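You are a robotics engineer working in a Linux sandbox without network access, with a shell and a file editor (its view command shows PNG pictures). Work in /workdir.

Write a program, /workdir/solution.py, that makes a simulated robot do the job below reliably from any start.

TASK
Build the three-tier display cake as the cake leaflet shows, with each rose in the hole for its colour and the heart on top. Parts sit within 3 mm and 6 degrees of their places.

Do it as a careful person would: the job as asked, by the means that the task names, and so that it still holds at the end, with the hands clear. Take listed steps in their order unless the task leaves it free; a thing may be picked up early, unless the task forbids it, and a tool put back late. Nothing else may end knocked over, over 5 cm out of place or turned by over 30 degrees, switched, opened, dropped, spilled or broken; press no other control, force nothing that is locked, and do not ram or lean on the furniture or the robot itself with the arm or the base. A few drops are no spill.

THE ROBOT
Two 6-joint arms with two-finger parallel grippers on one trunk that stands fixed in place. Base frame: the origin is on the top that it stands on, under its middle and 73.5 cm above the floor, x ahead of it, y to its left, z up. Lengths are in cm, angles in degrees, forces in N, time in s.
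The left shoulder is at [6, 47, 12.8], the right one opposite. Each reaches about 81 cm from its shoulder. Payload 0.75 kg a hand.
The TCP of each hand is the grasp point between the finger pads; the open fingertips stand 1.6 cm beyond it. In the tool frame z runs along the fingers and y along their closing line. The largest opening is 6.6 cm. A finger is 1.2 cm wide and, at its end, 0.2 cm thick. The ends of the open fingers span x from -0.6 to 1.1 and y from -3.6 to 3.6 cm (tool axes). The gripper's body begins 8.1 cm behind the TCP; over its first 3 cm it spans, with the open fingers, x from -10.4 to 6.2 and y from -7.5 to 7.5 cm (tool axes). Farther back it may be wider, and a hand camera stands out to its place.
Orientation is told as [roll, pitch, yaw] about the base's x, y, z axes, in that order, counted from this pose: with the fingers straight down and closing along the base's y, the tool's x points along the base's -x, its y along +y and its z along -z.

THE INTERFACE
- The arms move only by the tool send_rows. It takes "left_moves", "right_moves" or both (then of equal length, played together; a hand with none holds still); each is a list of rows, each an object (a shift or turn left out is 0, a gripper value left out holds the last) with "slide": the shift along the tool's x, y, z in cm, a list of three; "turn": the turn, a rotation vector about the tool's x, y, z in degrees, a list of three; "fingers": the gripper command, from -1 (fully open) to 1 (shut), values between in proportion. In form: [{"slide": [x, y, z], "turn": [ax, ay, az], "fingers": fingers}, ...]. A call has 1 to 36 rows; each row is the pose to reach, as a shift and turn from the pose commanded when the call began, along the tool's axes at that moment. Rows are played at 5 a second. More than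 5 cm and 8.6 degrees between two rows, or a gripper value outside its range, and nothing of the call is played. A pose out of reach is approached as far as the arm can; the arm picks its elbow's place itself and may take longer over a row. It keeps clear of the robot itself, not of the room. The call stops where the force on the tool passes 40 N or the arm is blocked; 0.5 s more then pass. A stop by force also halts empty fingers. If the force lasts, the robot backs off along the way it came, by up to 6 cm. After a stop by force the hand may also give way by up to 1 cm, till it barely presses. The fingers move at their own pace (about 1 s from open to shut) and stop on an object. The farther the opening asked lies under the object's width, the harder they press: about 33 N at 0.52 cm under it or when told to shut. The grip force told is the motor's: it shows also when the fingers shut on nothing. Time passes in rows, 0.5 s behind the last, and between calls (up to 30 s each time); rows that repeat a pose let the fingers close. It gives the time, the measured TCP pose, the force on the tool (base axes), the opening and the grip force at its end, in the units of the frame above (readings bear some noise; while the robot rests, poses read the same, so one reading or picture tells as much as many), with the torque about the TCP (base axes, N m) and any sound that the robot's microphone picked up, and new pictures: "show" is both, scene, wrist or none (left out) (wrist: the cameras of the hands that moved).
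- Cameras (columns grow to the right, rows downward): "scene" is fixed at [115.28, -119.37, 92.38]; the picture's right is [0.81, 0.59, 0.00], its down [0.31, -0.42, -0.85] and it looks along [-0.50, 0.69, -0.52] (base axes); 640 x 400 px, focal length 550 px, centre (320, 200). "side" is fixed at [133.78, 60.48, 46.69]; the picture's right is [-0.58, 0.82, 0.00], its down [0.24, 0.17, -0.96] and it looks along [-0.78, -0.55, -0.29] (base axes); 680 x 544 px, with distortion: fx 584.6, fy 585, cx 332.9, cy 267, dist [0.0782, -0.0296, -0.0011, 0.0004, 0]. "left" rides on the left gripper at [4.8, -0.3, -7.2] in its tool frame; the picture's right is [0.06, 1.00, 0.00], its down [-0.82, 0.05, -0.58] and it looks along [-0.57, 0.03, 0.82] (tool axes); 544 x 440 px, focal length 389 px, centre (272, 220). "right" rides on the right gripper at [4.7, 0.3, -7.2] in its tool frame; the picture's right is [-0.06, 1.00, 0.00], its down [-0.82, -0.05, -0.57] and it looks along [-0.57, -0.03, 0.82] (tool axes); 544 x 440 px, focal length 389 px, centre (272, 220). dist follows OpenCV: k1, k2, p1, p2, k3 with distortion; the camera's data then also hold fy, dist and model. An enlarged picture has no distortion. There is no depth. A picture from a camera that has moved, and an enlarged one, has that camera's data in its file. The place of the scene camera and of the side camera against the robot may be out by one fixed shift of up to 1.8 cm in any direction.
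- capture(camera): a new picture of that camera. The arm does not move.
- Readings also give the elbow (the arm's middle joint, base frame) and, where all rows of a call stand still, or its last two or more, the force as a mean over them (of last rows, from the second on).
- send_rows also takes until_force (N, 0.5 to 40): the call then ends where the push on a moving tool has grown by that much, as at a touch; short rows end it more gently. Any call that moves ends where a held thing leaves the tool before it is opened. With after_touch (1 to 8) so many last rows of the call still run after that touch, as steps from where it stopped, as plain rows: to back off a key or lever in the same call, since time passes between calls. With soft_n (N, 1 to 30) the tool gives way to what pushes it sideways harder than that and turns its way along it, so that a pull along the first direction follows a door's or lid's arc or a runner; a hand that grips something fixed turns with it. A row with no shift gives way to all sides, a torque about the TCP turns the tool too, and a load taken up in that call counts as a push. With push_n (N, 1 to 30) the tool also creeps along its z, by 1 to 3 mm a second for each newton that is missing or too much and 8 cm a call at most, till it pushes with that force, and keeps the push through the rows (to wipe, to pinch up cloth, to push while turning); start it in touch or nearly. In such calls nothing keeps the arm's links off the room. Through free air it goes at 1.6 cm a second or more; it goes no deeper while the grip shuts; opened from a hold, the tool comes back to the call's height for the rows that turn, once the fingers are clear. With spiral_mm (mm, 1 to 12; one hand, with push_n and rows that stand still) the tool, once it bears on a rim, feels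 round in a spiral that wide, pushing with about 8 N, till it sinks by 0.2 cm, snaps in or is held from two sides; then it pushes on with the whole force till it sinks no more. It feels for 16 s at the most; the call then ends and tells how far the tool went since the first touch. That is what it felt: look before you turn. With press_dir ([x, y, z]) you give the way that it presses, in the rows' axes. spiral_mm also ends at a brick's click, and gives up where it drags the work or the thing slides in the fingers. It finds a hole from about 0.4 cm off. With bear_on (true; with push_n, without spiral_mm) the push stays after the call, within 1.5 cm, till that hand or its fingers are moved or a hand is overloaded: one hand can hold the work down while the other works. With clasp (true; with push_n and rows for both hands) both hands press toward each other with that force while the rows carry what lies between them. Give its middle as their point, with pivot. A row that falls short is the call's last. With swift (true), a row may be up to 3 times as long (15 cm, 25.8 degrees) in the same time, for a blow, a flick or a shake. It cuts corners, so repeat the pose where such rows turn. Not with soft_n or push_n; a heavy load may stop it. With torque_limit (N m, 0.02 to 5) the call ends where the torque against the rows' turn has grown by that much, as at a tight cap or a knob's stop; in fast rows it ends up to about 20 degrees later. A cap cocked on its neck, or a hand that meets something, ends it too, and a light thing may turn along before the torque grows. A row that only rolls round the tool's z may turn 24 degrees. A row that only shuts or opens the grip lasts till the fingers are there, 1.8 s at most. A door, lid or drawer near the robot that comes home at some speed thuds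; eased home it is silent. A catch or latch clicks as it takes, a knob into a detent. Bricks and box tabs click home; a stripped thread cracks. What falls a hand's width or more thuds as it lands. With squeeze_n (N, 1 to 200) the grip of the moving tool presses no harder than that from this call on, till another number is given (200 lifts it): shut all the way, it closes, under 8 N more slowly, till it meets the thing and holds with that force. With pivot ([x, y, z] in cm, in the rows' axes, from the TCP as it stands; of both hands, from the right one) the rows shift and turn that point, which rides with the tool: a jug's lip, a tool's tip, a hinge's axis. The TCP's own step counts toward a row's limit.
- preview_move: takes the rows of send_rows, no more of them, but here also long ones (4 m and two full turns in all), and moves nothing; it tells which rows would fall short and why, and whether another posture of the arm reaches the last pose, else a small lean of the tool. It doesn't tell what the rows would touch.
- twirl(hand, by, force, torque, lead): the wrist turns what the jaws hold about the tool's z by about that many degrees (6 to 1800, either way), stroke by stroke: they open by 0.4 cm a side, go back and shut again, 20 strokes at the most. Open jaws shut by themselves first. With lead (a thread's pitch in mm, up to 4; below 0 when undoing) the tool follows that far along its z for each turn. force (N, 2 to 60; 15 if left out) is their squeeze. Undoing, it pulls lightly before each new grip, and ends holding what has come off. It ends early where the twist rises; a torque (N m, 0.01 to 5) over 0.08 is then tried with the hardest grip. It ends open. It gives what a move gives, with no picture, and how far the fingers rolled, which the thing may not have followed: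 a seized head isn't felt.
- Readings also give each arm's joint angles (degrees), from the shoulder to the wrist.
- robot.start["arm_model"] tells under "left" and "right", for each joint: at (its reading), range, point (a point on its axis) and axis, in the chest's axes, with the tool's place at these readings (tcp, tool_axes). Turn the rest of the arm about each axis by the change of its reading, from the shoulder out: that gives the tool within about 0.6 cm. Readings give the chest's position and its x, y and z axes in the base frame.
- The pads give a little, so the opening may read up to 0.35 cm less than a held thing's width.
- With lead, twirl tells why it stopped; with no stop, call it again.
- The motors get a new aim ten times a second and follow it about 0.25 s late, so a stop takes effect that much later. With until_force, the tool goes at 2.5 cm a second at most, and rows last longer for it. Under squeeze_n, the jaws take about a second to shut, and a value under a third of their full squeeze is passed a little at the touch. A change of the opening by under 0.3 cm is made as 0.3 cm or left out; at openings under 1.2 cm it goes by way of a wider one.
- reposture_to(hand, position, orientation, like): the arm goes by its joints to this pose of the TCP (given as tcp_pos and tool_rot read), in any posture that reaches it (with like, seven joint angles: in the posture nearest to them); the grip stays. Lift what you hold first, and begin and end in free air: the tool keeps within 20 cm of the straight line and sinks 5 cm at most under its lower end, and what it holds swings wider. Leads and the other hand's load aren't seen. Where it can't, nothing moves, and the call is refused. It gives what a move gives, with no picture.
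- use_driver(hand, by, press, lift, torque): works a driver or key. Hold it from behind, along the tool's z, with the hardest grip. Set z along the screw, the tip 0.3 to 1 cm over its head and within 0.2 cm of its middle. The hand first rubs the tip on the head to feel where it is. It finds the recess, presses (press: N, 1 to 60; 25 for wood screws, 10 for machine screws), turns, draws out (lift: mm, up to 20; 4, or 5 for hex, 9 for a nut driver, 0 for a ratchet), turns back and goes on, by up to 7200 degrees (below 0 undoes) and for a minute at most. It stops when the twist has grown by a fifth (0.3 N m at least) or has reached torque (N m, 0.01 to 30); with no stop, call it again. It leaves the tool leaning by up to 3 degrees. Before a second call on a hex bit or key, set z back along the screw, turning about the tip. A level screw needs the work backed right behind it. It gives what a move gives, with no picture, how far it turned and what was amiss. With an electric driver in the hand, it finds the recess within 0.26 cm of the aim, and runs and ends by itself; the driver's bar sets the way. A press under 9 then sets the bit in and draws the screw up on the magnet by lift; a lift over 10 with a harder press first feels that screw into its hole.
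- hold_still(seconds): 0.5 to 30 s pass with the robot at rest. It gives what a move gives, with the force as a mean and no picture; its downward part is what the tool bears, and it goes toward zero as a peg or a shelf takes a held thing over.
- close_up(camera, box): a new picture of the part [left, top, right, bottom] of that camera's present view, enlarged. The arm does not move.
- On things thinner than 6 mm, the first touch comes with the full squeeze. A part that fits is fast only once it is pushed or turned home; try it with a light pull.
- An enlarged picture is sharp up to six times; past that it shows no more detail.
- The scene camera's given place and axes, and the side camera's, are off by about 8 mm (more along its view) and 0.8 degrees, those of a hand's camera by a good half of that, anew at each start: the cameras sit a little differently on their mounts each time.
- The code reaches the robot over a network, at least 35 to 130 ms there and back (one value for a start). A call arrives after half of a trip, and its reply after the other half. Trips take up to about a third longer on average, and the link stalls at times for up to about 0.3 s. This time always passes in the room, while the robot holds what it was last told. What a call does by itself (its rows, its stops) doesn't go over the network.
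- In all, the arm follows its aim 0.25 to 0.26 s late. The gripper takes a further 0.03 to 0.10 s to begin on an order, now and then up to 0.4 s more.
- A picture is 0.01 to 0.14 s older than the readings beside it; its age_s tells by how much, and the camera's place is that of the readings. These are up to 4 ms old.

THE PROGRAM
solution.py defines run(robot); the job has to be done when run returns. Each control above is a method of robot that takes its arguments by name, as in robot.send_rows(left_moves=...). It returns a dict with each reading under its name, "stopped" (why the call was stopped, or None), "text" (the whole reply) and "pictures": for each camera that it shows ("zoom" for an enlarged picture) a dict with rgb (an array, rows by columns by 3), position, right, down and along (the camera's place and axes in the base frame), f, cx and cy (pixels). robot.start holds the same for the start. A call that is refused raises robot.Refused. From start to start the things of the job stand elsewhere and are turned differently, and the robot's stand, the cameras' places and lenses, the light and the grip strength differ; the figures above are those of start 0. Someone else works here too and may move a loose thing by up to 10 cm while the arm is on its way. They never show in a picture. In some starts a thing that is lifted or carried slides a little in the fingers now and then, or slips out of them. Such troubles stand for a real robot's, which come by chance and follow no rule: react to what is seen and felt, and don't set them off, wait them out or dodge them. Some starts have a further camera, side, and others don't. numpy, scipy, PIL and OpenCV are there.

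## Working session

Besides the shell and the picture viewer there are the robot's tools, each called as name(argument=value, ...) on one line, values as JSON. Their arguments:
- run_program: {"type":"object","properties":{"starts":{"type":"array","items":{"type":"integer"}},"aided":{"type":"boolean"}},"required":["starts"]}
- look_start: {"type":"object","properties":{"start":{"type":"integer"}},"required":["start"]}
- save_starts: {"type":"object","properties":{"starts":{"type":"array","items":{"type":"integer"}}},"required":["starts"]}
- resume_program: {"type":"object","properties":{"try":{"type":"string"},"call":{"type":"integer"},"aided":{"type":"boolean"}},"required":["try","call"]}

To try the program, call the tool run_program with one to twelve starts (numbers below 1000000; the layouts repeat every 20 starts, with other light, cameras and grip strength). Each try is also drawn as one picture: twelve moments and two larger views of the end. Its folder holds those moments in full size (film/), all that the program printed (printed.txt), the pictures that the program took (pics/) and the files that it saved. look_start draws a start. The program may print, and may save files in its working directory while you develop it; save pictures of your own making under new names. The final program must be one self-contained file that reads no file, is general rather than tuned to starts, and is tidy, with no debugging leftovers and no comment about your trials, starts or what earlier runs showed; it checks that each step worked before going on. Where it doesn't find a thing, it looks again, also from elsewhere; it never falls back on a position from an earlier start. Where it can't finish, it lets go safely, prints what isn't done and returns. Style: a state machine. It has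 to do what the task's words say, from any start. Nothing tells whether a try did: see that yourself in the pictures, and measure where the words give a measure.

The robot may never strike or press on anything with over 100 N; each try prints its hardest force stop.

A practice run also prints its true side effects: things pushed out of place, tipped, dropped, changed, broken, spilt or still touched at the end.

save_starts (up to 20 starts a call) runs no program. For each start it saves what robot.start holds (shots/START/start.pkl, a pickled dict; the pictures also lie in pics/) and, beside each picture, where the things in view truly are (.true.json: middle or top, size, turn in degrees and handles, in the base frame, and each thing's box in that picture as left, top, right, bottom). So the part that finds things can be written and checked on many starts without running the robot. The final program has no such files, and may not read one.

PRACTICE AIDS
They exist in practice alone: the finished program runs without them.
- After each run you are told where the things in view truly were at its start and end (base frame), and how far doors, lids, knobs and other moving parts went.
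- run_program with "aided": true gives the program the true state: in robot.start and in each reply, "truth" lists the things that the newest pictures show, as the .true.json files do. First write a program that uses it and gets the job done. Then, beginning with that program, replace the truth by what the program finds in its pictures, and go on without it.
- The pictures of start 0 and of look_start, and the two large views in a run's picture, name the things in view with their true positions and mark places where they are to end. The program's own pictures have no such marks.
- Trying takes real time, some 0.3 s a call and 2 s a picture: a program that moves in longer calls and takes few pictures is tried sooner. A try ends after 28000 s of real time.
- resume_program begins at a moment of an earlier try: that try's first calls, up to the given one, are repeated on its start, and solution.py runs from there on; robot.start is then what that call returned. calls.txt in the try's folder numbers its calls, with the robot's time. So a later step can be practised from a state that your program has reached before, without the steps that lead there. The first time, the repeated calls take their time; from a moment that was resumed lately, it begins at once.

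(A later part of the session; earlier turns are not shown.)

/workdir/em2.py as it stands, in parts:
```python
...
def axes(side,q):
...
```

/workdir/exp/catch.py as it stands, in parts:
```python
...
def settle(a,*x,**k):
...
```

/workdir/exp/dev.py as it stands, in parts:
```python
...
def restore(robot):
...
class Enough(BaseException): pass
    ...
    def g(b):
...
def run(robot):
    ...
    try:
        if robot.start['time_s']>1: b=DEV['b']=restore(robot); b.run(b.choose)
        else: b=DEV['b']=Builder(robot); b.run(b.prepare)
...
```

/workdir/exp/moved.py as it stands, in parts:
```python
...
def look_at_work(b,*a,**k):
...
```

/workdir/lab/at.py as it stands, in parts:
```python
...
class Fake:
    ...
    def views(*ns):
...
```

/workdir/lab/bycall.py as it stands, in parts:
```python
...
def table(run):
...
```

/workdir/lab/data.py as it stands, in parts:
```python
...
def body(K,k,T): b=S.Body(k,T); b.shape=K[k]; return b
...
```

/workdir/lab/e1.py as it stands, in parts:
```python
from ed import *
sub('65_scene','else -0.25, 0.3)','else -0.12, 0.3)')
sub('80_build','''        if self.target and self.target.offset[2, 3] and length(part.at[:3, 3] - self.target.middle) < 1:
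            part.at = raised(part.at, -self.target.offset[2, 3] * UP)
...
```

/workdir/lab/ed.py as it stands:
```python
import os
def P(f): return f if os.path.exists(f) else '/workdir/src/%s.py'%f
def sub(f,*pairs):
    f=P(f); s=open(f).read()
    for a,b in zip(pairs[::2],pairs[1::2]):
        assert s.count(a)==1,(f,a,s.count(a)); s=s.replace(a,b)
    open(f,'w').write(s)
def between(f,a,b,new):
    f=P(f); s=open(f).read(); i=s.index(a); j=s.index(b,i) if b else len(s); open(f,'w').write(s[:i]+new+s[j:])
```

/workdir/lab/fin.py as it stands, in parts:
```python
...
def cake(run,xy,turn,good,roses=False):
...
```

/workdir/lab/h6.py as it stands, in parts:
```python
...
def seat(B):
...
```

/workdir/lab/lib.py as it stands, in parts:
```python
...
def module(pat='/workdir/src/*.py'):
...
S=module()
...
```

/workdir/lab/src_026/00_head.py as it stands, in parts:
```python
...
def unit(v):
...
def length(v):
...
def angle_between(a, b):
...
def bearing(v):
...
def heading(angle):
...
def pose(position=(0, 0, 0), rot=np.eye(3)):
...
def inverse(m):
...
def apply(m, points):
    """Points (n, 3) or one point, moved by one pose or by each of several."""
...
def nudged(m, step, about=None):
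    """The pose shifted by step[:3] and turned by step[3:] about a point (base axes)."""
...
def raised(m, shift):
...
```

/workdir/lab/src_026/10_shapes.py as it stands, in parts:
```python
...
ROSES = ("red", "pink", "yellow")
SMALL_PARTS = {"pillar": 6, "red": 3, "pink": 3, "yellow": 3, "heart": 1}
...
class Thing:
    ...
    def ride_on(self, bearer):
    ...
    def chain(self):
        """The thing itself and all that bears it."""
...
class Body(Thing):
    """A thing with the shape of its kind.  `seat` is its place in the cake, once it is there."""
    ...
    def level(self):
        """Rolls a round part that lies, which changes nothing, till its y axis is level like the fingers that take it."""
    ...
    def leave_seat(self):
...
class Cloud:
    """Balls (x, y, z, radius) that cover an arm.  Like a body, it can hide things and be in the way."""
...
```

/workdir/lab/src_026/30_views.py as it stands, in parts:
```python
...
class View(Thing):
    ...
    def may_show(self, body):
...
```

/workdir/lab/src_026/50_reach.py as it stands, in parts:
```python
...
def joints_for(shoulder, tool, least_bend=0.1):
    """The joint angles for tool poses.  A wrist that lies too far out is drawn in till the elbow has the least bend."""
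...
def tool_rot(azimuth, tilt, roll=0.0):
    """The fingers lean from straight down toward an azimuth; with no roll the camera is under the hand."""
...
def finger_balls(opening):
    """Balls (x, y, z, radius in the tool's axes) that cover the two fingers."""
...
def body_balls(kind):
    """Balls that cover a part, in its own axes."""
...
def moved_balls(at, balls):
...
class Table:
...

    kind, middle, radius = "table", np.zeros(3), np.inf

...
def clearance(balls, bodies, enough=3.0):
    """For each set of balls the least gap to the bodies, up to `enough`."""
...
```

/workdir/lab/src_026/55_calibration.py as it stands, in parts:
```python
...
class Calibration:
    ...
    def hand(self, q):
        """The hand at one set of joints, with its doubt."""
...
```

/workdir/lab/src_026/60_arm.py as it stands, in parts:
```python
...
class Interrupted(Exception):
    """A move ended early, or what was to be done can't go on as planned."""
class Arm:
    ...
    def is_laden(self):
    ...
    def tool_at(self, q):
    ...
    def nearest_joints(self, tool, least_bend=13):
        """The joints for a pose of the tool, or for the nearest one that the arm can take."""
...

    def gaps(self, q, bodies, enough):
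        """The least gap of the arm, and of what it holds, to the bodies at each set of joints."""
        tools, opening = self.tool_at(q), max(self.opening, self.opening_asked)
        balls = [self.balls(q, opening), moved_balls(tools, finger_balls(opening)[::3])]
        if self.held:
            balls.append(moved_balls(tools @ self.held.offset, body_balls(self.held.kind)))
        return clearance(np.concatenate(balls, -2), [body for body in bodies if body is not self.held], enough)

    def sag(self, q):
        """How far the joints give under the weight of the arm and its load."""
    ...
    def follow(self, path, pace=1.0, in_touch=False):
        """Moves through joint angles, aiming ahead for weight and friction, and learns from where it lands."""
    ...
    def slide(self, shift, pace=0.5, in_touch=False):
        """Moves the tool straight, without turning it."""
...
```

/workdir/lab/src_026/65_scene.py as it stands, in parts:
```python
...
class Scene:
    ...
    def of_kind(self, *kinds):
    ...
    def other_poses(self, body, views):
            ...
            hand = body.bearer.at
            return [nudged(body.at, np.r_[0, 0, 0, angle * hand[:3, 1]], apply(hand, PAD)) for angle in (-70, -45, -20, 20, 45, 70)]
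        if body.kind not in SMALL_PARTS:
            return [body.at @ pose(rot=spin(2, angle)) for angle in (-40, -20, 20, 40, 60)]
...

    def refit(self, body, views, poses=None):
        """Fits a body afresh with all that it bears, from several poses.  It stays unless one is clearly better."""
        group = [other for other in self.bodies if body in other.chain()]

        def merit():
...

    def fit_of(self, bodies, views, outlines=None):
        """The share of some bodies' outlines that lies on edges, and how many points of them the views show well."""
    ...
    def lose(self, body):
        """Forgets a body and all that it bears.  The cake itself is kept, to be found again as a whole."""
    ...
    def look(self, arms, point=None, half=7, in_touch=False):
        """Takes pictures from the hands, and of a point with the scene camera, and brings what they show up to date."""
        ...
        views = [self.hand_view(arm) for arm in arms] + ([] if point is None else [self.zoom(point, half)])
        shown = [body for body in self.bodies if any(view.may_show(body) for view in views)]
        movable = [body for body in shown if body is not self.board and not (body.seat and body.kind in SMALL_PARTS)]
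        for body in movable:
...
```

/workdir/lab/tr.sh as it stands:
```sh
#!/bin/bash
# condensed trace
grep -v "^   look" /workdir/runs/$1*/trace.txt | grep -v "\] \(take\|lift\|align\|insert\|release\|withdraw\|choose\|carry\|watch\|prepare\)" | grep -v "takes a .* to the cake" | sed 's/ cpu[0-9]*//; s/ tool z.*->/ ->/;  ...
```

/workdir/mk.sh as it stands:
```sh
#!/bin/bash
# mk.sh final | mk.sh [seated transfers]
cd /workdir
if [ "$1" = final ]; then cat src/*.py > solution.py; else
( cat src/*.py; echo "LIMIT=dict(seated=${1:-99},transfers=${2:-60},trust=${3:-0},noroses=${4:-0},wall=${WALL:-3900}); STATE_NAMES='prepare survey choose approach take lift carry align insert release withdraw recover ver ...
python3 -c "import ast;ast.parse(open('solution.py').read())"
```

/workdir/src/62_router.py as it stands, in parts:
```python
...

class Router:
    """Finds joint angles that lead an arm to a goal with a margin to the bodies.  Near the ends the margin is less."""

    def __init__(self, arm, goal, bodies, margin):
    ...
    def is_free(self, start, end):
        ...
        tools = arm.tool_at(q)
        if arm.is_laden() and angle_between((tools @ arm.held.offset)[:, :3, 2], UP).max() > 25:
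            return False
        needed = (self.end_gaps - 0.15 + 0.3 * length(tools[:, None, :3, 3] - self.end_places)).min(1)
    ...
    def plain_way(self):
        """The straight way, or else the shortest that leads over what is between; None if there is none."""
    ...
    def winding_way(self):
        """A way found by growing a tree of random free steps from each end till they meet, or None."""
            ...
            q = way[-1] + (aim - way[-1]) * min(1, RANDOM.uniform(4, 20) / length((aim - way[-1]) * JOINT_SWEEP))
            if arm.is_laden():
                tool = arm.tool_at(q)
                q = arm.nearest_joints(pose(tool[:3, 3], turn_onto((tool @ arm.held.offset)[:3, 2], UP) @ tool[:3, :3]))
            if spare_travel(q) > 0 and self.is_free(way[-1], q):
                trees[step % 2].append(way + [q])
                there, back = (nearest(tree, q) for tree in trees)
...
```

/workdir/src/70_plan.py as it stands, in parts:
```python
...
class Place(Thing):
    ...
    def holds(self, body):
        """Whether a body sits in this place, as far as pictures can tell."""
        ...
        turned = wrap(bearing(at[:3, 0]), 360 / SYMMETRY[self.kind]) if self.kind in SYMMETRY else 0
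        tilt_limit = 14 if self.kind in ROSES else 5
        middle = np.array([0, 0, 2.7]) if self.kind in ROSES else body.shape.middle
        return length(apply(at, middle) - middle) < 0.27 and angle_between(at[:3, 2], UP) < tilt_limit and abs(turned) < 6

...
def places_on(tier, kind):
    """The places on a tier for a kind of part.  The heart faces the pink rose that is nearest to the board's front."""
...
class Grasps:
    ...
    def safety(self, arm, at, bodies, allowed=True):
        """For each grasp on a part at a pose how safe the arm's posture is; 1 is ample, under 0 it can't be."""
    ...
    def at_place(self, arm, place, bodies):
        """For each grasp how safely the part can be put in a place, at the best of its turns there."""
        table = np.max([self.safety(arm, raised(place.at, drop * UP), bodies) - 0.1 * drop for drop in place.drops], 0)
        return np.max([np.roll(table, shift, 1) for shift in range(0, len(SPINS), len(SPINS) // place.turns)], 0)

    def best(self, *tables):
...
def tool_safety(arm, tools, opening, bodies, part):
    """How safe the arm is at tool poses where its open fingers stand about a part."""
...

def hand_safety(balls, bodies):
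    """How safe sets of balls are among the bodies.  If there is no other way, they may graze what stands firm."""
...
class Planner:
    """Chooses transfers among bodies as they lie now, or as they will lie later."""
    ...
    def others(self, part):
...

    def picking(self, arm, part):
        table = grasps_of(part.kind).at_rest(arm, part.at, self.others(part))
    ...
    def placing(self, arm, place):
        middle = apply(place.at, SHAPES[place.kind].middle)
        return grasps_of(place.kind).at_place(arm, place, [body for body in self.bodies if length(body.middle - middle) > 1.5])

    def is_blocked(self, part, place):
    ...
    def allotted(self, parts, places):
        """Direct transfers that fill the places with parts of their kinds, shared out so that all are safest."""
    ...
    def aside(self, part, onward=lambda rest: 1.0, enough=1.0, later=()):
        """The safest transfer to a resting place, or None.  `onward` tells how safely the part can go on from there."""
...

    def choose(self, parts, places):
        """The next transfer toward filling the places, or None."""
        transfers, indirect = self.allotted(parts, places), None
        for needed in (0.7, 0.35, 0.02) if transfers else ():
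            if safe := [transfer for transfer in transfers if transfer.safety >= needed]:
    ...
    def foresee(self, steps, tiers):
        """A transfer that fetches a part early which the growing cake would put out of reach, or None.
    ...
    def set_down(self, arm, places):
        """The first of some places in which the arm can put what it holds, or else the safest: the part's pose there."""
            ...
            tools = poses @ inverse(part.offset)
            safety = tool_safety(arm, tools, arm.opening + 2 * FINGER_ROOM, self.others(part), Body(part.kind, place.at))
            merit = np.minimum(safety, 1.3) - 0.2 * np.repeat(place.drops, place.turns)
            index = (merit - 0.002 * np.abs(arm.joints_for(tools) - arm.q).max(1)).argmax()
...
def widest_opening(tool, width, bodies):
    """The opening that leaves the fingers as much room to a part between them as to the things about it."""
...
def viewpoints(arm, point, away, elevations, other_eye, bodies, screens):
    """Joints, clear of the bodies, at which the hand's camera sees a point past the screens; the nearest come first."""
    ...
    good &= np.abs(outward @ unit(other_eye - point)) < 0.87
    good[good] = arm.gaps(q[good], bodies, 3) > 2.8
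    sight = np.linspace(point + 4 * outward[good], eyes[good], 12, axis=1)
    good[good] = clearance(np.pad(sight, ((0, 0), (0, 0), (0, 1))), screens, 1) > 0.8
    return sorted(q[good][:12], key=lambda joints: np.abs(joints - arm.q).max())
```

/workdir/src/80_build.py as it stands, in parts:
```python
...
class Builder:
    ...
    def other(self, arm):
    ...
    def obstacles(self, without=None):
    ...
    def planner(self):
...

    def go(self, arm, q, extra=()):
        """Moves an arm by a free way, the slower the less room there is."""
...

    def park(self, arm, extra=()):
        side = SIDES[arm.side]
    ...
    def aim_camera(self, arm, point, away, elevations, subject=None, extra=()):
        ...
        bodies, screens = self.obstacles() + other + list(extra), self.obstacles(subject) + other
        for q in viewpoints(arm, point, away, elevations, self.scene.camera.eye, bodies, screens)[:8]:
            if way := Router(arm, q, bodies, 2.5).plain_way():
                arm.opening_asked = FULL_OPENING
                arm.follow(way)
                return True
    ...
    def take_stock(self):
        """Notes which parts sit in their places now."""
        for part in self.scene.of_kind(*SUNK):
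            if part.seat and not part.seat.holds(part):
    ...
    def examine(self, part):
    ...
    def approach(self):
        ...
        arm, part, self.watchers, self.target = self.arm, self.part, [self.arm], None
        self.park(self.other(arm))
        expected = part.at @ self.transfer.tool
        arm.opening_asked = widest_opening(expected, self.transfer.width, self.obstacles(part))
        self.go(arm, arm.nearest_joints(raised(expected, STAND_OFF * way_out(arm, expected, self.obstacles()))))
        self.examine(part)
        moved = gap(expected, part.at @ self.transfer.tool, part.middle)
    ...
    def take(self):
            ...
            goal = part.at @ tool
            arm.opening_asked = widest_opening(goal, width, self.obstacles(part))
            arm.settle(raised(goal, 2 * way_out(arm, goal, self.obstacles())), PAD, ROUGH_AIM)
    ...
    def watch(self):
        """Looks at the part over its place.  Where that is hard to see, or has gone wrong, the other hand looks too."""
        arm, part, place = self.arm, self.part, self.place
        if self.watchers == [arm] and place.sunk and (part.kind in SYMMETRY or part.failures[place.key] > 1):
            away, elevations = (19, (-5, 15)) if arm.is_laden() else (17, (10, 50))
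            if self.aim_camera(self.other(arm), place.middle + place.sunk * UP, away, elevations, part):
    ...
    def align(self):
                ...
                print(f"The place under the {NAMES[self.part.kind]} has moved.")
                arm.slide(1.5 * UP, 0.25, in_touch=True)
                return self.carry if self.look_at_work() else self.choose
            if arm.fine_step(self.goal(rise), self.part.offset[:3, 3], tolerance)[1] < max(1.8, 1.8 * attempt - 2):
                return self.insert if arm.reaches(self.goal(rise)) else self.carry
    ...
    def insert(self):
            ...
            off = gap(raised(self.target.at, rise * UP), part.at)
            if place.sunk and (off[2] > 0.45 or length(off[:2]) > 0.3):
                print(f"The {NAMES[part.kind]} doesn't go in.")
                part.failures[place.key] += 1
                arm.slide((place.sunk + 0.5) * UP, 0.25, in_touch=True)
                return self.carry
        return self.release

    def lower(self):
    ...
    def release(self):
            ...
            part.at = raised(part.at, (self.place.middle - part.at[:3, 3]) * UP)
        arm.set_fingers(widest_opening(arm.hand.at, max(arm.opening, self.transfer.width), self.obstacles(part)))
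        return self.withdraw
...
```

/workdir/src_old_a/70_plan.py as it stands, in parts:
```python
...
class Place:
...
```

```bash
cd /workdir && cp -r src lab/src_034 && for r in runs/03[23]*; do grep -B1 -h "tier sits" $r/trace.txt | grep -o "to place.*"; done | awk '{gsub(/[][]/," "); d=sqrt($3*$3+$4*$4+$5*$5); printf "%.2f/%s ", d,$NF}'; sed -n 200,222p src/10_shapes.py | head -12
cat > lab/fix3.py <<'E'
from ed import *
sub('10_shapes','''    kind = "arm"''','''    kind, bearer = "arm", None''')
sub('50_reach','''    kind, middle, radius = "table", np.zeros(3), np.inf''','''    kind, middle, radius, bearer = "table", np.zeros(3), np.inf, None''')
between('60_arm','    def gaps(self','    def sag(self','''    def gaps(self, q, bodies, enough):
        """The least gap of the arm, and of all that it carries, to the bodies at each set of joints."""
        tools, opening = self.tool_at(q), max(self.opening, self.opening_asked)
        load = [self.held] + [body for body in bodies if body.bearer is self.held] if self.held else []
        balls = [self.balls(q, opening), moved_balls(tools, finger_balls(opening))]
        balls += [moved_balls(tools @ inverse(self.hand.at) @ body.at, body_balls(body.kind)) for body in load]
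        return clearance(np.concatenate(balls, -2), [body for body in bodies if body not in load], enough)

''')
sub('62_router','''

class Router:''','''WAYS_OUT = unit([UP] + [heading(angle) + slope * UP for angle in range(0, 360, 45) for slope in (0, 0.6, 1.7)])
TIGHT_GAP, AMPLE_GAP = 1.7, 2.5


def clear_spot(arm, q, bodies):
    """Where an arm is in a tight spot at q: the joints at the end of the straight way that gets it clear soonest.  Else None."""
    if arm.gaps(q[None], bodies, AMPLE_GAP)[0] > TIGHT_GAP:
        return None
    tool = arm.tool_at(q)
    ways = arm.nearest_joints(np.array([[raised(tool, far * way) for far in (0, 0.4, 0.8, 1.3, 2, 3, 4, 5)] for way in WAYS_OUT]))
    gaps = arm.gaps(ways.reshape(-1, 6), bodies, AMPLE_GAP).reshape(len(ways), -1)
    best = (gaps.mean(1) + 3 * gaps.min(1)).argmax()
    return ways[best, gaps[best].argmax()]


class Router:''','''        if arm.is_laden() and angle_between((tools @ arm.held.offset)[:, :3, 2], UP).max() > 25:
''','''        if arm.is_laden() and angle_between((tools @ arm.held.offset)[:, :3, 2], UP).max() > max(angle_between(arm.held.axis, UP) + 3, 25):
''')
sub('65_scene','''            return [nudged(body.at, np.r_[0, 0, 0, angle * hand[:3, 1]], apply(hand, PAD)) for angle in (-70, -45, -20, 20, 45, 70)]
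''','''            turns = [angle * hand[:3, 1] for angle in (-70, -45, -20, 20, 45, 70)]
            turns += [angle * np.cross(body.axis, hand[:3, 1]) for angle in (-40, -20, 20, 40) if body.kind in ROSES]
            return [nudged(body.at, np.r_[0, 0, 0, turn], apply(hand, PAD)) for turn in turns]
''','''    def refit(self, body, views, poses=None):
        """Fits a body afresh with all that it bears, from several poses.  It stays unless one is clearly better."""
        group = [other for other in self.bodies if body in other.chain()]
''','''    def refit(self, body, views, poses=None, group=None):
        """Fits a body afresh with all that it bears, or by a group of that, from several poses.  It stays unless one is clearly better."""
        group = group or [other for other in self.bodies if body in other.chain()]
''','''    def fit_of(self''','''    def follow_tiers(self, views):
        """Takes note of it where the scene camera's views show that a tier of the cake has been pushed or tipped."""
        for tier in sorted(self.of_kind(*TIER_TOP), key=lambda tier: -tier.radius):
            group = [tier] + [part for part in self.of_kind(*SMALL_PARTS) if part.bearer is tier]
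            if (tier.seat or tier.kind == "bottom") and self.fit_of(group, views)[1] > 60:
                self.refit(tier, views, [tier.at], group)

    def fit_of(self''','''        shown = [body for body in self.bodies if any(view.may_show(body) for view in views)]
''','''        self.follow_tiers(views[len(arms):])
        shown = [body for body in self.bodies if any(view.may_show(body) for view in views)]
''')
sub('70_plan','''        tilt_limit = 14 if self.kind in ROSES else 5
''','''        tilt_limit = 14 if self.kind in ROSES else 3.3 if self.kind == "middle" else 5
        shift_limit = 0.42 if self.kind in TIER_TOP and body.seat else 0.27  # a tier's foot is either on its pillar or well off it
''','''- middle) < 0.27 and''','''- middle) < shift_limit and''',
'''        table = np.max([self.safety(arm, raised(place.at, drop * UP), bodies) - 0.1 * drop for drop in place.drops], 0)
''','''        table = np.max([self.safety(arm, raised(place.at, drop * UP), bodies) - 0.1 * drop for drop in place.drops], 0)
        table[table > 0] *= sight(place, self.tools[table > 0], bodies)
''','''def hand_safety(''','''def sight(place, tools, bodies):
    """How well the hand's camera sees a place's hole with the part over it (0.25 to 1), for tool poses in the place's axes."""
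    if not place.sunk or place.kind in SYMMETRY or not len(tools):
        return np.ones(len(tools))
    over = raised(place.at, (place.sunk + 0.5) * UP)
    lines = np.linspace(over[:3, 3], apply(over @ tools, CAMERA_IN_TOOL), 20, axis=1)[:, 2:]
    return np.interp(clearance(np.pad(lines, ((0, 0), (0, 0), (0, 1))), bodies, 0.4), (-0.3, 0.4), (0.25, 1))


def hand_safety(''','''    def picking(self, arm, part):''','''    def staying(self, *parts):
        """The bodies that stay where they are when some parts are taken away."""
        return [body for body in self.bodies if body not in parts and body.bearer not in parts]

    def picking(self, arm, part):''','''        return grasps_of(place.kind).at_place(arm, place, [body for body in self.bodies if length(body.middle - middle) > 1.5])
''','''        gone = [part for part in self.loose if length(part.middle - middle) < 1.5 or part.kind == place.kind in TIER_TOP]
        return grasps_of(place.kind).at_place(arm, place, self.staying(*gone))
''','''    def choose(self, parts, places):
        """The next transfer toward filling the places, or None."""
        transfers, indirect = self.allotted(parts, places), None
''','''    def unloading(self, transfer):
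        """A transfer that takes something off a tier which can't stay on it during its own transfer, or None."""
        tier = transfer.part
        spots = {body: apply(inverse(tier.at), body.middle) for body in self.others(tier) if body.kind in SUNK}
        load = [body for body, spot in spots.items() if length(spot[:2]) < tier.radius - 1 and spot[2] > TIER_TOP[tier.kind]]
        load.sort(key=lambda body: -spots[body][2])
        if any(body.kind in TIER_TOP for body in load):
            return self.aside(load[0])
        return next(filter(None, (self.aside(body) for body in load if not body.seat or transfer.safety < 0.1)), None)

    def choose(self, parts, places):
        """The next transfer toward filling the places, or None."""
        transfers, indirect = self.allotted(parts, places), None
        if transfers and places[0].kind in TIER_TOP and (first := self.unloading(transfers[0])):
            return first
''','''            safety = tool_safety(arm, tools, arm.opening + 2 * FINGER_ROOM, self.others(part), Body(part.kind, place.at))
''','''            safety = tool_safety(arm, tools, arm.opening + 2 * FINGER_ROOM, self.staying(part), Body(part.kind, place.at))
            safety *= np.tile(sight(place, turns @ inverse(part.offset), self.staying(part)), len(place.drops))
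''','''    good[good] = arm.gaps(q[good], bodies, 3) > 2.8
    sight = np.linspace(point + 4 * outward[good], eyes[good], 12, axis=1)
    good[good] = clearance(np.pad(sight, ((0, 0), (0, 0), (0, 1))), screens, 1) > 0.8
''','''    other_view = Cloud(np.array([[*(point + far * unit(other_eye - point)), 0.5] for far in range(4, 32, 3)]))
    good[good] = arm.gaps(q[good], bodies + [other_view], 3) > 2.8
    lines = np.linspace(point + 4 * outward[good], eyes[good], 12, axis=1)
    good[good] = clearance(np.pad(lines, ((0, 0), (0, 0), (0, 1))), screens, 1) > 0.8
''')
between('80_build','    def go(self','    def park(self','''    def back_out(self, arm):
        """Takes a hand slowly out of a tight spot."""
        if (q := clear_spot(arm, arm.q, self.obstacles() + self.other(arm).bodies())) is not None:
            arm.follow([q], 0.2, in_touch=True)

    def go(self, arm, q, extra=()):
        """Moves an arm by a free way, the slower the less room there is."""
        self.back_out(arm)
        bodies = self.obstacles() + self.other(arm).bodies() + list(extra)
        before = clear_spot(arm, q, bodies)
        for margin, pace in ((AMPLE_GAP, 0.6 if arm.held else 1), (1.4, 0.5), (0.6, 0.3)):
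            router = Router(arm, q if before is None else before, bodies, margin)
            if way := router.plain_way() or router.winding_way():
                arm.follow(way, np.clip(0.45 * router.end_gaps.min(), 0.3, pace))
                return None if before is None else arm.follow([q], 0.2)
        raise Interrupted(f"the {arm.side} arm finds no free way")

''')
sub('80_build','''        for q in viewpoints(arm, point, away, elevations, self.scene.camera.eye, bodies, screens)[:8]:
            if way := Router(arm, q, bodies, 2.5).plain_way():
                arm.opening_asked = FULL_OPENING
''','''        self.back_out(arm)
        arm.opening_asked = FULL_OPENING
        for q in viewpoints(arm, point, away, elevations, self.scene.camera.eye, bodies, screens)[:8]:
            if way := Router(arm, q, bodies, AMPLE_GAP).plain_way():
''','''        """Notes which parts sit in their places now."""
''','''        """Notes which parts sit in their places now.  Before it gives up a tier's seat, it looks at the whole cake."""
        if any(tier.seat and not tier.seat.holds(tier) for tier in self.cake().values()):
            self.scene.look([], self.cake()["bottom"].middle + 10 * UP, 16)
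''','''        self.park(self.other(arm))
        expected = part.at @ self.transfer.tool
        arm.opening_asked = widest_opening(expected, self.transfer.width, self.obstacles(part))
''','''        self.park(self.other(arm))
        self.back_out(arm)
        expected = part.at @ self.transfer.tool
        arm.opening_asked = widest_opening(expected, self.transfer.width, self.planner().others(part))
''','''widest_opening(goal, width, self.obstacles(part))''','''widest_opening(goal, width, self.planner().others(part))''',
'''self.transfer.width), self.obstacles(part)))''','''self.transfer.width), self.planner().others(part)))''',
'''        if self.watchers == [arm] and place.sunk and (part.kind in SYMMETRY or part.failures[place.key] > 1):
''','''        is_hidden = sight(place, pose(rot=self.target.offset[None, :3, :3]) @ inverse(part.offset), self.obstacles(part))[0] < 0.5
        if self.watchers == [arm] and place.sunk and (part.kind in SYMMETRY or part.failures[place.key] or is_hidden):
''','''                arm.slide(1.5 * UP, 0.25, in_touch=True)
                return self.carry if self.look_at_work() else self.choose
''','''                return self.back_off
''','''        arm, part, place = self.arm, self.part, self.place
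        for rise in sorted(''','''        arm, part, place, spot = self.arm, self.part, self.place, self.place.middle
        for rise in sorted(''','''length(off[:2]) > 0.3):''','''length(off[:2]) > 0.3 or length(place.middle - spot) > 0.3):''',
'''                arm.slide((place.sunk + 0.5) * UP, 0.25, in_touch=True)
                return self.carry
        return self.release
''','''                return self.back_off
        return self.release

    def back_off(self):
        """Lifts the held part off what it has met, and looks at both anew."""
        self.arm.slide((self.place.sunk + 0.7) * UP, 0.25, in_touch=True)
        self.examine(self.part)
        return self.choose
''')
E
cd lab && python3 fix3.py && cd .. && sed -i 's/watch lower/watch lower back_off/' mk.sh && WALL=4800 ./mk.sh 99 50 0 0; awk 'length>140 {print FILENAME": "FNR" "length}' src/[0-8]*.py; ls lab/*.py | tr '\n' ' ' | sed 's#lab/##g' | cut -c1-300; sed -n 1,14p lab/p1.py | cut -c1-240
```

```text
0.10/0.1 0.04/0.2 0.06/0.1 0.06/0.3 0.04/0.3 0.04/0.2 0.06/0.2 0.04/0.5 0.05/0.2 0.07/0.1 0.07/0.3 0.05/0.5 0.08/0.2 0.08/0.5 0.07/0.1 0.04/0.7 0.07/0.1 0.06/0.4 0.08/0.2 0.04/0.4 0.09/0.2 0.06/0.8 0.03/0.1 0.03/0.2 0.10/0.1 0.05/0.5 0.05/0.1 0.07/0.2 0.06/0.0 0.13/0.6 0.04/0.0 0.06/0.1 class Cloud:
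    """Balls (x, y, z, radius) that cover an arm.  Like a body, it can hide things and be in the way."""

    kind, labels = "arm", [FINGER]

    def __init__(self, balls):
        self.centres, self.radii = balls[:, :3], balls[:, 3]
        self.middle = (self.centres.min(0) + self.centres.max(0)) / 2
        self.radius = (length(self.centres - self.middle) + self.radii).max()

    def cast(self, origin, rays):
        far = np.full(len(rays), np.inf)Traceback (most recent call last):
  File "/workdir/lab/fix3.py", line 2, in <module>
    sub('10_shapes','''    kind = "arm"''','''    kind, bearer = "arm", None''')
    ~~~^^^^^^^^^^^^^^^^^^^^^^^^^^^^^^^^^^^^^^^^^^^^^^^^^^^^^^^^^^^^^^^^^^^^^^^^^
  File "/workdir/lab/ed.py", line 6, in sub
    assert s.count(a)==1,(f,a,s.count(a)); s=s.replace(a,b)
           ^^^^^^^^^^^^^
AssertionError: ('/workdir/src/10_shapes.py', '    kind = "arm"', 0)
awk: fatal: cannot open file `src/[0-8]*.py' for reading: No such file or directory
ls: cannot access 'lab/*.py': No such file or directory
sed: can't read lab/p1.py: No such file or directory
```

```bash
cd /workdir/lab && sed -i "2s/.*/sub('10_shapes','''    kind, labels = \"arm\", [FINGER]''','''    kind, labels, bearer = \"arm\", [FINGER], None''')/" fix3.py && cat >> fix3.py <<'E'
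sub('80_build','''        part.ride_on(arm.hand)
''','''        part.leave_seat()
        part.ride_on(arm.hand)
''','''            for part in parts * (self.visits[len(steps)] % 2):
                scene.lose(part)
''','''            for part in set(parts * (self.visits[len(steps)] % 2)) - {body.bearer for body in scene.bodies}:
                scene.lose(part)
''')
E
python3 fix3.py; cd .. && sed -i 's/watch lower/watch lower back_off/' mk.sh && WALL=4800 ./mk.sh 99 50 0 0; awk 'length>136 {print FILENAME": "FNR" "length}' src/[0-8]*.py; sed -n 1,16p lab/p1.py | cut -c1-260
```

```text
src/62_router.py: 32 139
src/65_scene.py: 59 140
src/65_scene.py: 156 139
src/80_build.py: 390 140
src/80_build.py: 391 137
from fit_run import *
class Rob:
    def __init__(s,r):
        d=pickle.load(open(f'/workdir/runs/{r}/log.pkl','rb'))[0]; s.start=d
def play(r,verbose=True):
    F=pickle.load(open(f'/workdir/lab/fits/{r}.pkl','rb')); B=[S.Body(k,at) for k,at,t in F['bodies']]; arms=[S.Arm(Rob(r),s) for s in('left','right')]
    for a in arms: a.calibration.take(0*a.calibration.values)
    out=[]; t0=time.time()
    for i,(tier,kinds) in enumerate(S.LEAFLET_STEPS):
        T={b.kind:b for b in B if b.kind=='bottom' or b.kind in S.TIER_TOP and b.seat}
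        if tier not in T: break
        places=[p for k in kinds for p in S.places_on(T[tier],k)]; n=0; ahead=True
        while places and n<14:
            parts=[b for b in B if b.kind in kinds and not b.seat]; n+=1
            if not parts: out.append('[missing]'); break
            P=S.Planner(arms,B[0],B+[S.Table]); t=ahead and P.foresee(S.LEAFLET_STEPS[i:],T); ahead=bool(t); t=t or P.choose(parts,places)
```

```bash
cd /workdir/lab && cat > p6.py <<'E'
import lib,sys,time,glob,pickle,numpy as np
N=lib.S; S=lib.module('/workdir/lab/src_034/*.py') if sys.argv[1]=='old' else N
class Rob:
    def __init__(s,r): s.start=pickle.load(open(r+'/log.pkl','rb'))[0]
def play(r):
    st=pickle.load(open(r+'/states.pkl','rb'))[0]; B=[S.Body(*x) for x in st['bodies']]; R=Rob(r); arms=[S.Arm(R,s) for s in('left','right')]
    for a,d in zip(arms,st['arms']): a.calibration.take(d['values'])
    out=[]; t0=time.time(); total=blind=0
    for i,(tier,kinds) in enumerate(S.LEAFLET_STEPS):
        T={b.kind:b for b in B if b.kind=='bottom' or b.kind in S.TIER_TOP and b.seat}
        if tier not in T: break
        places=[p for k in kinds for p in S.places_on(T[tier],k)]; n=0; ahead=True
        while places and n<16:
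            parts=[b for b in B if b.kind in kinds and not b.seat]; n+=1
            if not parts: out.append('[missing]'); break
            for b in B: b.level()
            P=S.Planner(arms,B[0],B+[S.Table]); t=ahead and P.foresee(S.LEAFLET_STEPS[i:],T); ahead=bool(t); t=t or P.choose(parts,places)
            if not t: out.append('[STUCK %s]'%places[0].kind); break
            total+=1; p=t.part; a=t.arm
            if t.place.final:
                a.hand.at=p.at@t.tool; a.q=a.joints_for(a.hand.at); p.ride_on(a.hand); a.held=p; a.opening=t.width; g=P.set_down(a,[t.place]); a.held=None; p.ride_on(None)
                s=N.sight(t.place,S.pose(rot=g.offset[None,:3,:3])@t.tool,P.others(p))[0] if g else -1; blind+=s<.5
                if s<.7 or t.safety<.35: out.append('%s%d s%.1f/%.1f'%(p.kind[:3],i,s,t.safety))
                p.at=t.place.at; p.seat=t.place; places.remove(t.place)
            else: p.at=t.place.at; out.append('>'+p.kind[:3])
    print(r[-3:],total,'blind',blind,'t%d'%(time.time()-t0),' '.join(out),flush=True) if sys.argv[1]!='old' else 0; return total,blind,time.time()-t0
print(sys.argv[1],np.sum([play(r) for r in sorted(glob.glob('/workdir/runs/03[23]*'))+sorted(glob.glob('/workdir/runs/028*'))],0))
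E
(python3 p6.py old > /tmp/old.txt 2>&1 &) ; timeout 570 python3 p6.py new 2>&1 | tail -30; cat /tmp/old.txt
```

```text
356 20 blind 0 t52 >red >hea pil3 s0.6/1.2
357 18 blind 0 t31 
358 19 blind 0 t41 >red
359 20 blind 0 t50 >red >hea
360 19 blind 0 t44 >red
361 18 blind 0 t36 
362 21 blind 0 t112 >pin >yel >yel
363 18 blind 2 t36 pin1 s0.4/0.2 yel4 s0.2/0.1
364 18 blind 0 t39 
365 17 blind 0 t35 [missing] yel4 s0.5/1.0
366 18 blind 0 t40 
367 18 blind 0 t37 
```

```bash
cd /workdir && pkill -f p6.py; python3 - <<'E'
import sys; sys.path.insert(0,'lab')
from ed import *
sub('/workdir/exp/dev.py',"b=DEV['b']=restore(robot); b.run(b.choose)","b=DEV['b']=restore(robot); globals().get('before',id)(b); b.run(b.choose)")
sub('62_router','''        if arm.is_laden() and angle_between((tools @ arm.held.offset)[:, :3, 2], UP).max() > max(angle_between(arm.held.axis, UP) + 3, 25):
            return False
''','''        if arm.is_laden():
            tilts = angle_between((tools @ arm.held.offset)[:, :3, 2], UP)
            if tilts.max() > max(angle_between(arm.held.axis, UP) + 3, 25):
                return False
''')
sub('65_scene','''"""Fits a body afresh with all that it bears, or by a group of that, from several poses.  It stays unless one is clearly better."""''','''"""Fits a body afresh from several poses, with all it bears or a group of that.  It stays unless one is clearly better."""''')
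E
cat > exp/knock.py <<'E'

def before(b):
    DEV['state']='survey'; b.take_stock(); mid=b.cake()['middle']; arm=b.arms[1]; b.park(b.arms[0])
    out=min((unit((p.middle-mid.middle)*[1,1,0]) for p in places_on(mid,'yellow')),key=lambda d:length(mid.middle+d-arm.shoulder))
    filled=any(length((x.middle-mid.middle)[:2]-4.4*out[:2])<1 for x in b.scene.of_kind('yellow'))
    spot=mid.at[:3,3]+(5.1+1.8*filled)*UP+5.1*out; tip=np.array([.5,0,1.6])
    at=lambda p:pose(p,tool_rot(bearing(-out),58))@pose(-tip)
    b.back_out(arm); arm.opening_asked=.4
    for k in range(7):
        try:
            b.go(arm,arm.nearest_joints(at(spot+.8*UP+1.5*out))); arm.settle(at(spot+.5*UP),tip,ROUGH_AIM,4)
            arm.follow([arm.nearest_joints(at(spot-(.7+.2*k)*UP+(.3+.15*k)*out))],.15,True); arm.follow([arm.nearest_joints(at(spot+2*UP+3*out))],.4,True)
        except Interrupted as e: print('HOOK',e)
        b.scene.look([arm],mid.middle,9); g=gap(mid.seat.at,mid.at); print('HOOK',k,g[:3],angle_between(mid.axis,UP))
        if not mid.seat.holds(mid): break
E
WALL=3000 ./mk.sh 99 50 0 0 && cat exp/knock.py >> solution.py; for r in 033_start364 033_start366 033_start367 033_start368; do echo $r $(grep -E "sits in its|RESUME" runs/$r/trace.txt | grep -A1 "sits" | grep -v "^--" | sed -E 's/The (...).*/\1/; s/.*RESUME //' | tail -12 | tr '\n' ' '); done
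```

```text
033_start364 pil 515 yel 547 yel 577 yel 621 top 662 hea 709
033_start366 pil 493 yel 531 yel 569 yel 598 top 636 hea 674
033_start367 pil 547 yel 580 yel 618 yel 655 top 697 hea 741
033_start368 pil 513 yel 557 yel 615 yel 676 top 716 hea 758
```

resume_program(try="033_start366", call=636, aided=true)

```text
start 366: the program ran to its end; ended at 1019 s after 98 calls; force stops 0; side effects: none; picture: runs/036_start366/film.png
truly, at the start (base frame, cm): bottom tier middle [42.5, -2.5, 4.1], turned 90.0 degrees; pillar middle [40.3, -39.7, 4.5], turned -98.0 degrees; pillar middle [45.7, -38.4, 4.5], turned -129.0 degrees; pillar middle [36.0, -24.0, 4.7], turned -27.0 degrees; pillar middle [31.4, -39.4, 4.5], turned 166.0 degrees; pillar middle [32.3, -34.7, 4.5], turned -160.0 degrees; red rose middle [63.2, -14.3, 3.0], turned 55.0 degrees; red rose middle [45.5, -24.3, 2.3], turned -86.0 degrees; middle tier middle [38.5, 17.5, 4.9], turned 90.0 degrees; red rose middle [54.6, 13.6, 3.0], turned 134.0 degrees; pink rose middle [30.5, -28.9, 1.8], turned -98.0 degrees; pink rose middle [41.8, -30.0, 3.4], turned 133.0 degrees; pillar middle [58.3, 0.8, 4.5], turned 24.0 degrees; pink rose middle [61.1, 7.5, 3.0], turned -80.0 degrees; yellow rose middle [39.2, -18.5, 3.0], turned 37.0 degrees; yellow rose middle [42.1, -24.1, 3.4], turned -95.0 degrees
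truly, at the end (base frame, cm): bottom tier middle [42.5, -2.5, 4.1], turned 90.0 degrees; pillar middle [39.7, -2.4, 17.6], turned -153.0 degrees; pillar middle [44.9, -6.5, 8.5], turned -30.0 degrees; pillar middle [38.0, -2.5, 8.5], turned 62.0 degrees; pillar middle [44.9, 1.5, 8.5], turned 167.0 degrees; pillar middle [44.1, -5.0, 17.6], turned -160.0 degrees; red rose middle [46.3, 4.1, 7.2], turned 127.0 degrees; red rose middle [46.3, -9.0, 7.2], turned -109.0 degrees; middle tier middle [42.6, -2.4, 14.7], turned 90.0 degrees; red rose middle [34.9, -2.5, 7.2], turned 169.0 degrees; pink rose middle [50.1, -2.5, 7.2], turned -44.0 degrees; pink rose middle [38.7, -9.1, 7.2], turned 121.0 degrees; pillar middle [44.1, 0.0, 17.6], turned -5.0 degrees; pink rose middle [38.7, 4.1, 7.2], turned -107.0 degrees; yellow rose middle [47.1, -2.4, 16.3], turned -19.0 degrees; yellow rose middle [40.5, -6.2, 16.3], turned -62.0 degrees
seated 18 visits {'survey': 0, 'approach': 1, 'recover': 0} calls 98 cpu 25 MB 228
```

```bash
cd /workdir; grep -E "HOOK|REFIT|MISSED|In state|STOP" runs/036_start366/trace.txt | cut -c1-150; python3 lab/see.py 036 $(grep -B1 "HOOK [0-9]" runs/036_start366/trace.txt | grep -o ", [0-9]*\]" | tr -d ',]' | sed -n '1p;4p;7p') cols=3 k=0.6 raw=1
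```

```text
   MISSED 4 [ 0.21  0.38  1.02  1.1  -0.74  0.2 ] q [ 43.87   2.84 112.34  65.11  13.89 -72.  ] err [ 0.03 -0.19 -1.09  0.79  0.22 -0.64] extra [ 0.08
HOOK 0 [0.1  0.05 0.02] 0.38190094774281
   MISSED 11 [ 0.15  0.3   1.08  1.13 -0.91 -0.07] q [ 43.96   2.5  113.05  65.99  13.37 -72.95] err [ 0.17 -0.47 -0.8   0.66 -0.21 -0.42] extra [ 0.0
HOOK 1 [0.11 0.05 0.02] 0.1529463144460442
HOOK 2 [0.11 0.05 0.03] 0.1116008754284068
HOOK 3 [0.11 0.06 0.04] 0.20439409636274702
HOOK 4 [0.11 0.05 0.04] 0.22638081564942783
HOOK 5 [0.11 0.04 0.05] 0.3420263329314902
HOOK 6 [0.11 0.04 0.05] 0.3196038762501431
```

View /workdir/v/a.png

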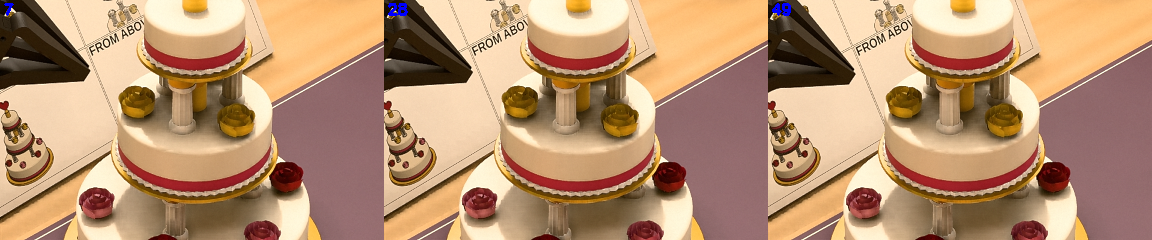

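```bash
cd /workdir && cat > exp/knock.py <<'E'

def before(b):
    DEV['state']='survey'; b.take_stock(); mid=b.cake()['middle']; arm=b.arms[1]; b.park(b.arms[0])
    out=min((unit((p.middle-mid.middle)*[1,1,0]) for p in places_on(mid,'pillar')),key=lambda d:d[1]); out=unit(out+.5*heading(-130))
    spot=mid.at[:3,3]+3.8*UP+6*out; tip=np.array([.5,0,1.6])
    at=lambda p:pose(p,tool_rot(bearing(-out),58))@pose(-tip)
    b.back_out(arm); arm.opening_asked=.4
    for k in range(9):
        try:
            b.go(arm,arm.nearest_joints(at(spot+2*out)))
            arm.follow([arm.nearest_joints(at(spot)),arm.nearest_joints(at(spot-(1+.3*k)*(out-.6*UP)))],.15,True); arm.follow([arm.nearest_joints(at(spot-(1+.3*k)*out)),arm.nearest_joints(at(spot+3*out))],.2,True)
        except Interrupted as e: print('HOOK',e)
        b.scene.look([arm],mid.middle,9); g=gap(mid.seat.at,mid.at); print('HOOK',k,g[:3],angle_between(mid.axis,UP))
        if not mid.seat.holds(mid): break
E
WALL=3000 ./mk.sh 99 50 0 0 && cat exp/knock.py >> solution.py
```

```text
(no output)
```

resume_program(try="033_start366", call=636, aided=true)

```text
start 366: the program ran to its end; ended at 1128 s after 187 calls; force stops 0; side effects: none; picture: runs/037_start366/film.png
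truly, at the start (base frame, cm): bottom tier middle [42.5, -2.5, 4.1], turned 90.0 degrees; pillar middle [40.3, -39.7, 4.5], turned -98.0 degrees; pillar middle [45.7, -38.4, 4.5], turned -129.0 degrees; pillar middle [36.0, -24.0, 4.7], turned -27.0 degrees; pillar middle [31.4, -39.4, 4.5], turned 166.0 degrees; pillar middle [32.3, -34.7, 4.5], turned -160.0 degrees; red rose middle [63.2, -14.3, 3.0], turned 55.0 degrees; red rose middle [45.5, -24.3, 2.3], turned -86.0 degrees; middle tier middle [38.5, 17.5, 4.9], turned 90.0 degrees; red rose middle [54.6, 13.6, 3.0], turned 134.0 degrees; pink rose middle [30.5, -28.9, 1.8], turned -98.0 degrees; pink rose middle [41.8, -30.0, 3.4], turned 133.0 degrees; pillar middle [58.3, 0.8, 4.5], turned 24.0 degrees; pink rose middle [61.1, 7.5, 3.0], turned -80.0 degrees; yellow rose middle [39.2, -18.5, 3.0], turned 37.0 degrees; yellow rose middle [42.1, -24.1, 3.4], turned -95.0 degrees
truly, at the end (base frame, cm): bottom tier middle [42.5, -2.5, 4.1], turned 90.0 degrees; pillar middle [39.6, -2.6, 17.6], turned -152.0 degrees; pillar middle [44.8, -6.5, 8.5], turned -30.0 degrees; pillar middle [37.9, -2.6, 8.5], turned 61.0 degrees; pillar middle [44.8, 1.4, 8.5], turned 169.0 degrees; pillar middle [44.0, -5.1, 17.6], turned -160.0 degrees; red rose middle [46.3, 4.0, 7.2], turned 127.0 degrees; red rose middle [46.3, -9.0, 7.2], turned -109.0 degrees; middle tier middle [42.5, -2.6, 14.7], turned 91.0 degrees; red rose middle [34.9, -2.5, 7.2], turned 169.0 degrees; pink rose middle [50.1, -2.5, 7.2], turned -44.0 degrees; pink rose middle [38.7, -9.1, 7.2], turned 121.0 degrees; pillar middle [44.0, -0.1, 17.6], turned -5.0 degrees; pink rose middle [38.7, 4.1, 7.2], turned -107.0 degrees; yellow rose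 middle [47.0, -2.5, 16.3], turned -19.0 degrees; yellow rose middle [40.4, -6.3, 16.3], turned -64.0 degrees
seated 18 visits {'survey': 0, 'approach': 4, 'recover': 0} calls 187 cpu 46 MB 231
```

```bash
cd /workdir; lab/tr.sh 037 130 | head -60
```

```text
resumed from /workdir/runs/033_start366/states.pkl 636 0.07
HOOK 0 [0.05 0.04 0.01] 0.46498532281387317
 REFIT middle d 0.77 5 fit 0.05 -> 0.59 0.2 [11]
HOOK 1 [-0.15 0.41 0.27] 5.2546063656069935
The left arm takes a top tier to a better spot.
[13 t892] approach top [41.73 -0.38 23.65] axis [-0.04 0.08 1. ] -> [56.5 11.29 1.2 ] safety 1.00 w 1.7
[178 t1107] verify
[186 t1122] finish
The cake is built.
```

```bash
cd /workdir && ls && cat mk.sh && wc -l src/*.py && cat lab/odd.sh && cat lab/tr.sh
```

```text
ba1.pkl
ba1.py
ba2.pkl
ba2.py
ba3.py
ba4.py
cams.py
data
em1.py
em2.py
exp
final_034.py
lab
mk.sh
mont.py
net
pics
runs
shots
solution.py
src
src_old_a
start0
tab.py
tab2.py
unwarp.py
v
#!/bin/bash
# mk.sh final | mk.sh [seated transfers]
cd /workdir
if [ "$1" = final ]; then cat src/*.py > solution.py; else
( cat src/*.py; echo "LIMIT=dict(seated=${1:-99},transfers=${2:-60},trust=${3:-0},noroses=${4:-0},wall=${WALL:-3900}); STATE_NAMES='prepare survey choose approach take lift carry align insert release withdraw recover verify finish nudge watch lower back_off'.split()"; cat exp/dev.py ) > solution.py; fi
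python3 -c "import ast;ast.parse(open('solution.py').read())"
   136 src/00_head.py
   232 src/10_shapes.py
    95 src/20_kit.py
    44 src/25_net.py
   238 src/30_views.py
   157 src/40_search.py
   121 src/50_reach.py
    56 src/55_calibration.py
   184 src/60_arm.py
    85 src/62_router.py
   286 src/65_scene.py
   420 src/70_plan.py
   398 src/80_build.py
  3687 src/99_weights.py
  6139 total
#!/bin/bash
# odd.sh prefix : unusual events of dev runs
for r in /workdir/runs/$1*; do echo "== ${r##*/}: $(grep -E "STOP|In state|anew|stopped at|not sit|doesn|SOUND|has moved|Traceback|Not found: [^n]|Not in place|built" $r/trace.txt | sed -E 's/; the commanded.*//; s/stopped in row [0-9]+ //; s/  */ /g; s/The //; s/has to be found anew/lost/' | grep -v "^In state.*left the tool" | cut -c1-80 | uniq -c | sed -E 's/^ *1 //; s/^ *//' | tr '\n' '|' | cut -c1-${2:-700})"; done
#!/bin/bash
# condensed trace
grep -v "^   look" /workdir/runs/$1*/trace.txt | grep -v "\] \(take\|lift\|align\|insert\|release\|withdraw\|choose\|carry\|watch\|prepare\)" | grep -v "takes a .* to the cake" | sed 's/ cpu[0-9]*//; s/ tool z.*->/ ->/; s/  */ /g' | awk '/sits in its place/{printf " OK"; next}{printf "\n%s",$0}END{print ""}' | grep -v "approach.* OK$" | grep -v "^Not found: nothing" | cut -c1-${2:-170}
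```

```bash
cd /workdir && WALL=4800 ./mk.sh 99 50 0 0 && tail -c 600 solution.py && grep -c knock solution.py; df -h /workdir | tail -1; du -sh runs
```

```text
b.run(b.choose)
        else: b=DEV['b']=Builder(robot); b.run(b.prepare)
    except Enough:
        if 'after' in globals():
            try: after(b)
            except BaseException: traceback.print_exc(file=sys.stdout)
    except Exception: traceback.print_exc(file=sys.stdout); traceback.print_exc(file=out)
    save(); sys.stdout.close(); sys.stdout=out
    import resource
    print('seated',sum(bool(x.seat) for x in b.scene.bodies),'visits',{k:b.visits[k] for k in('survey','approach','recover')},'calls',DEV['n'],'cpu',round(time.process_time()),'MB',resource.getrusage(0).ru_maxrss//1024)
0
/dev/vda        252G   18G   64G  23% /
15G	runs
```

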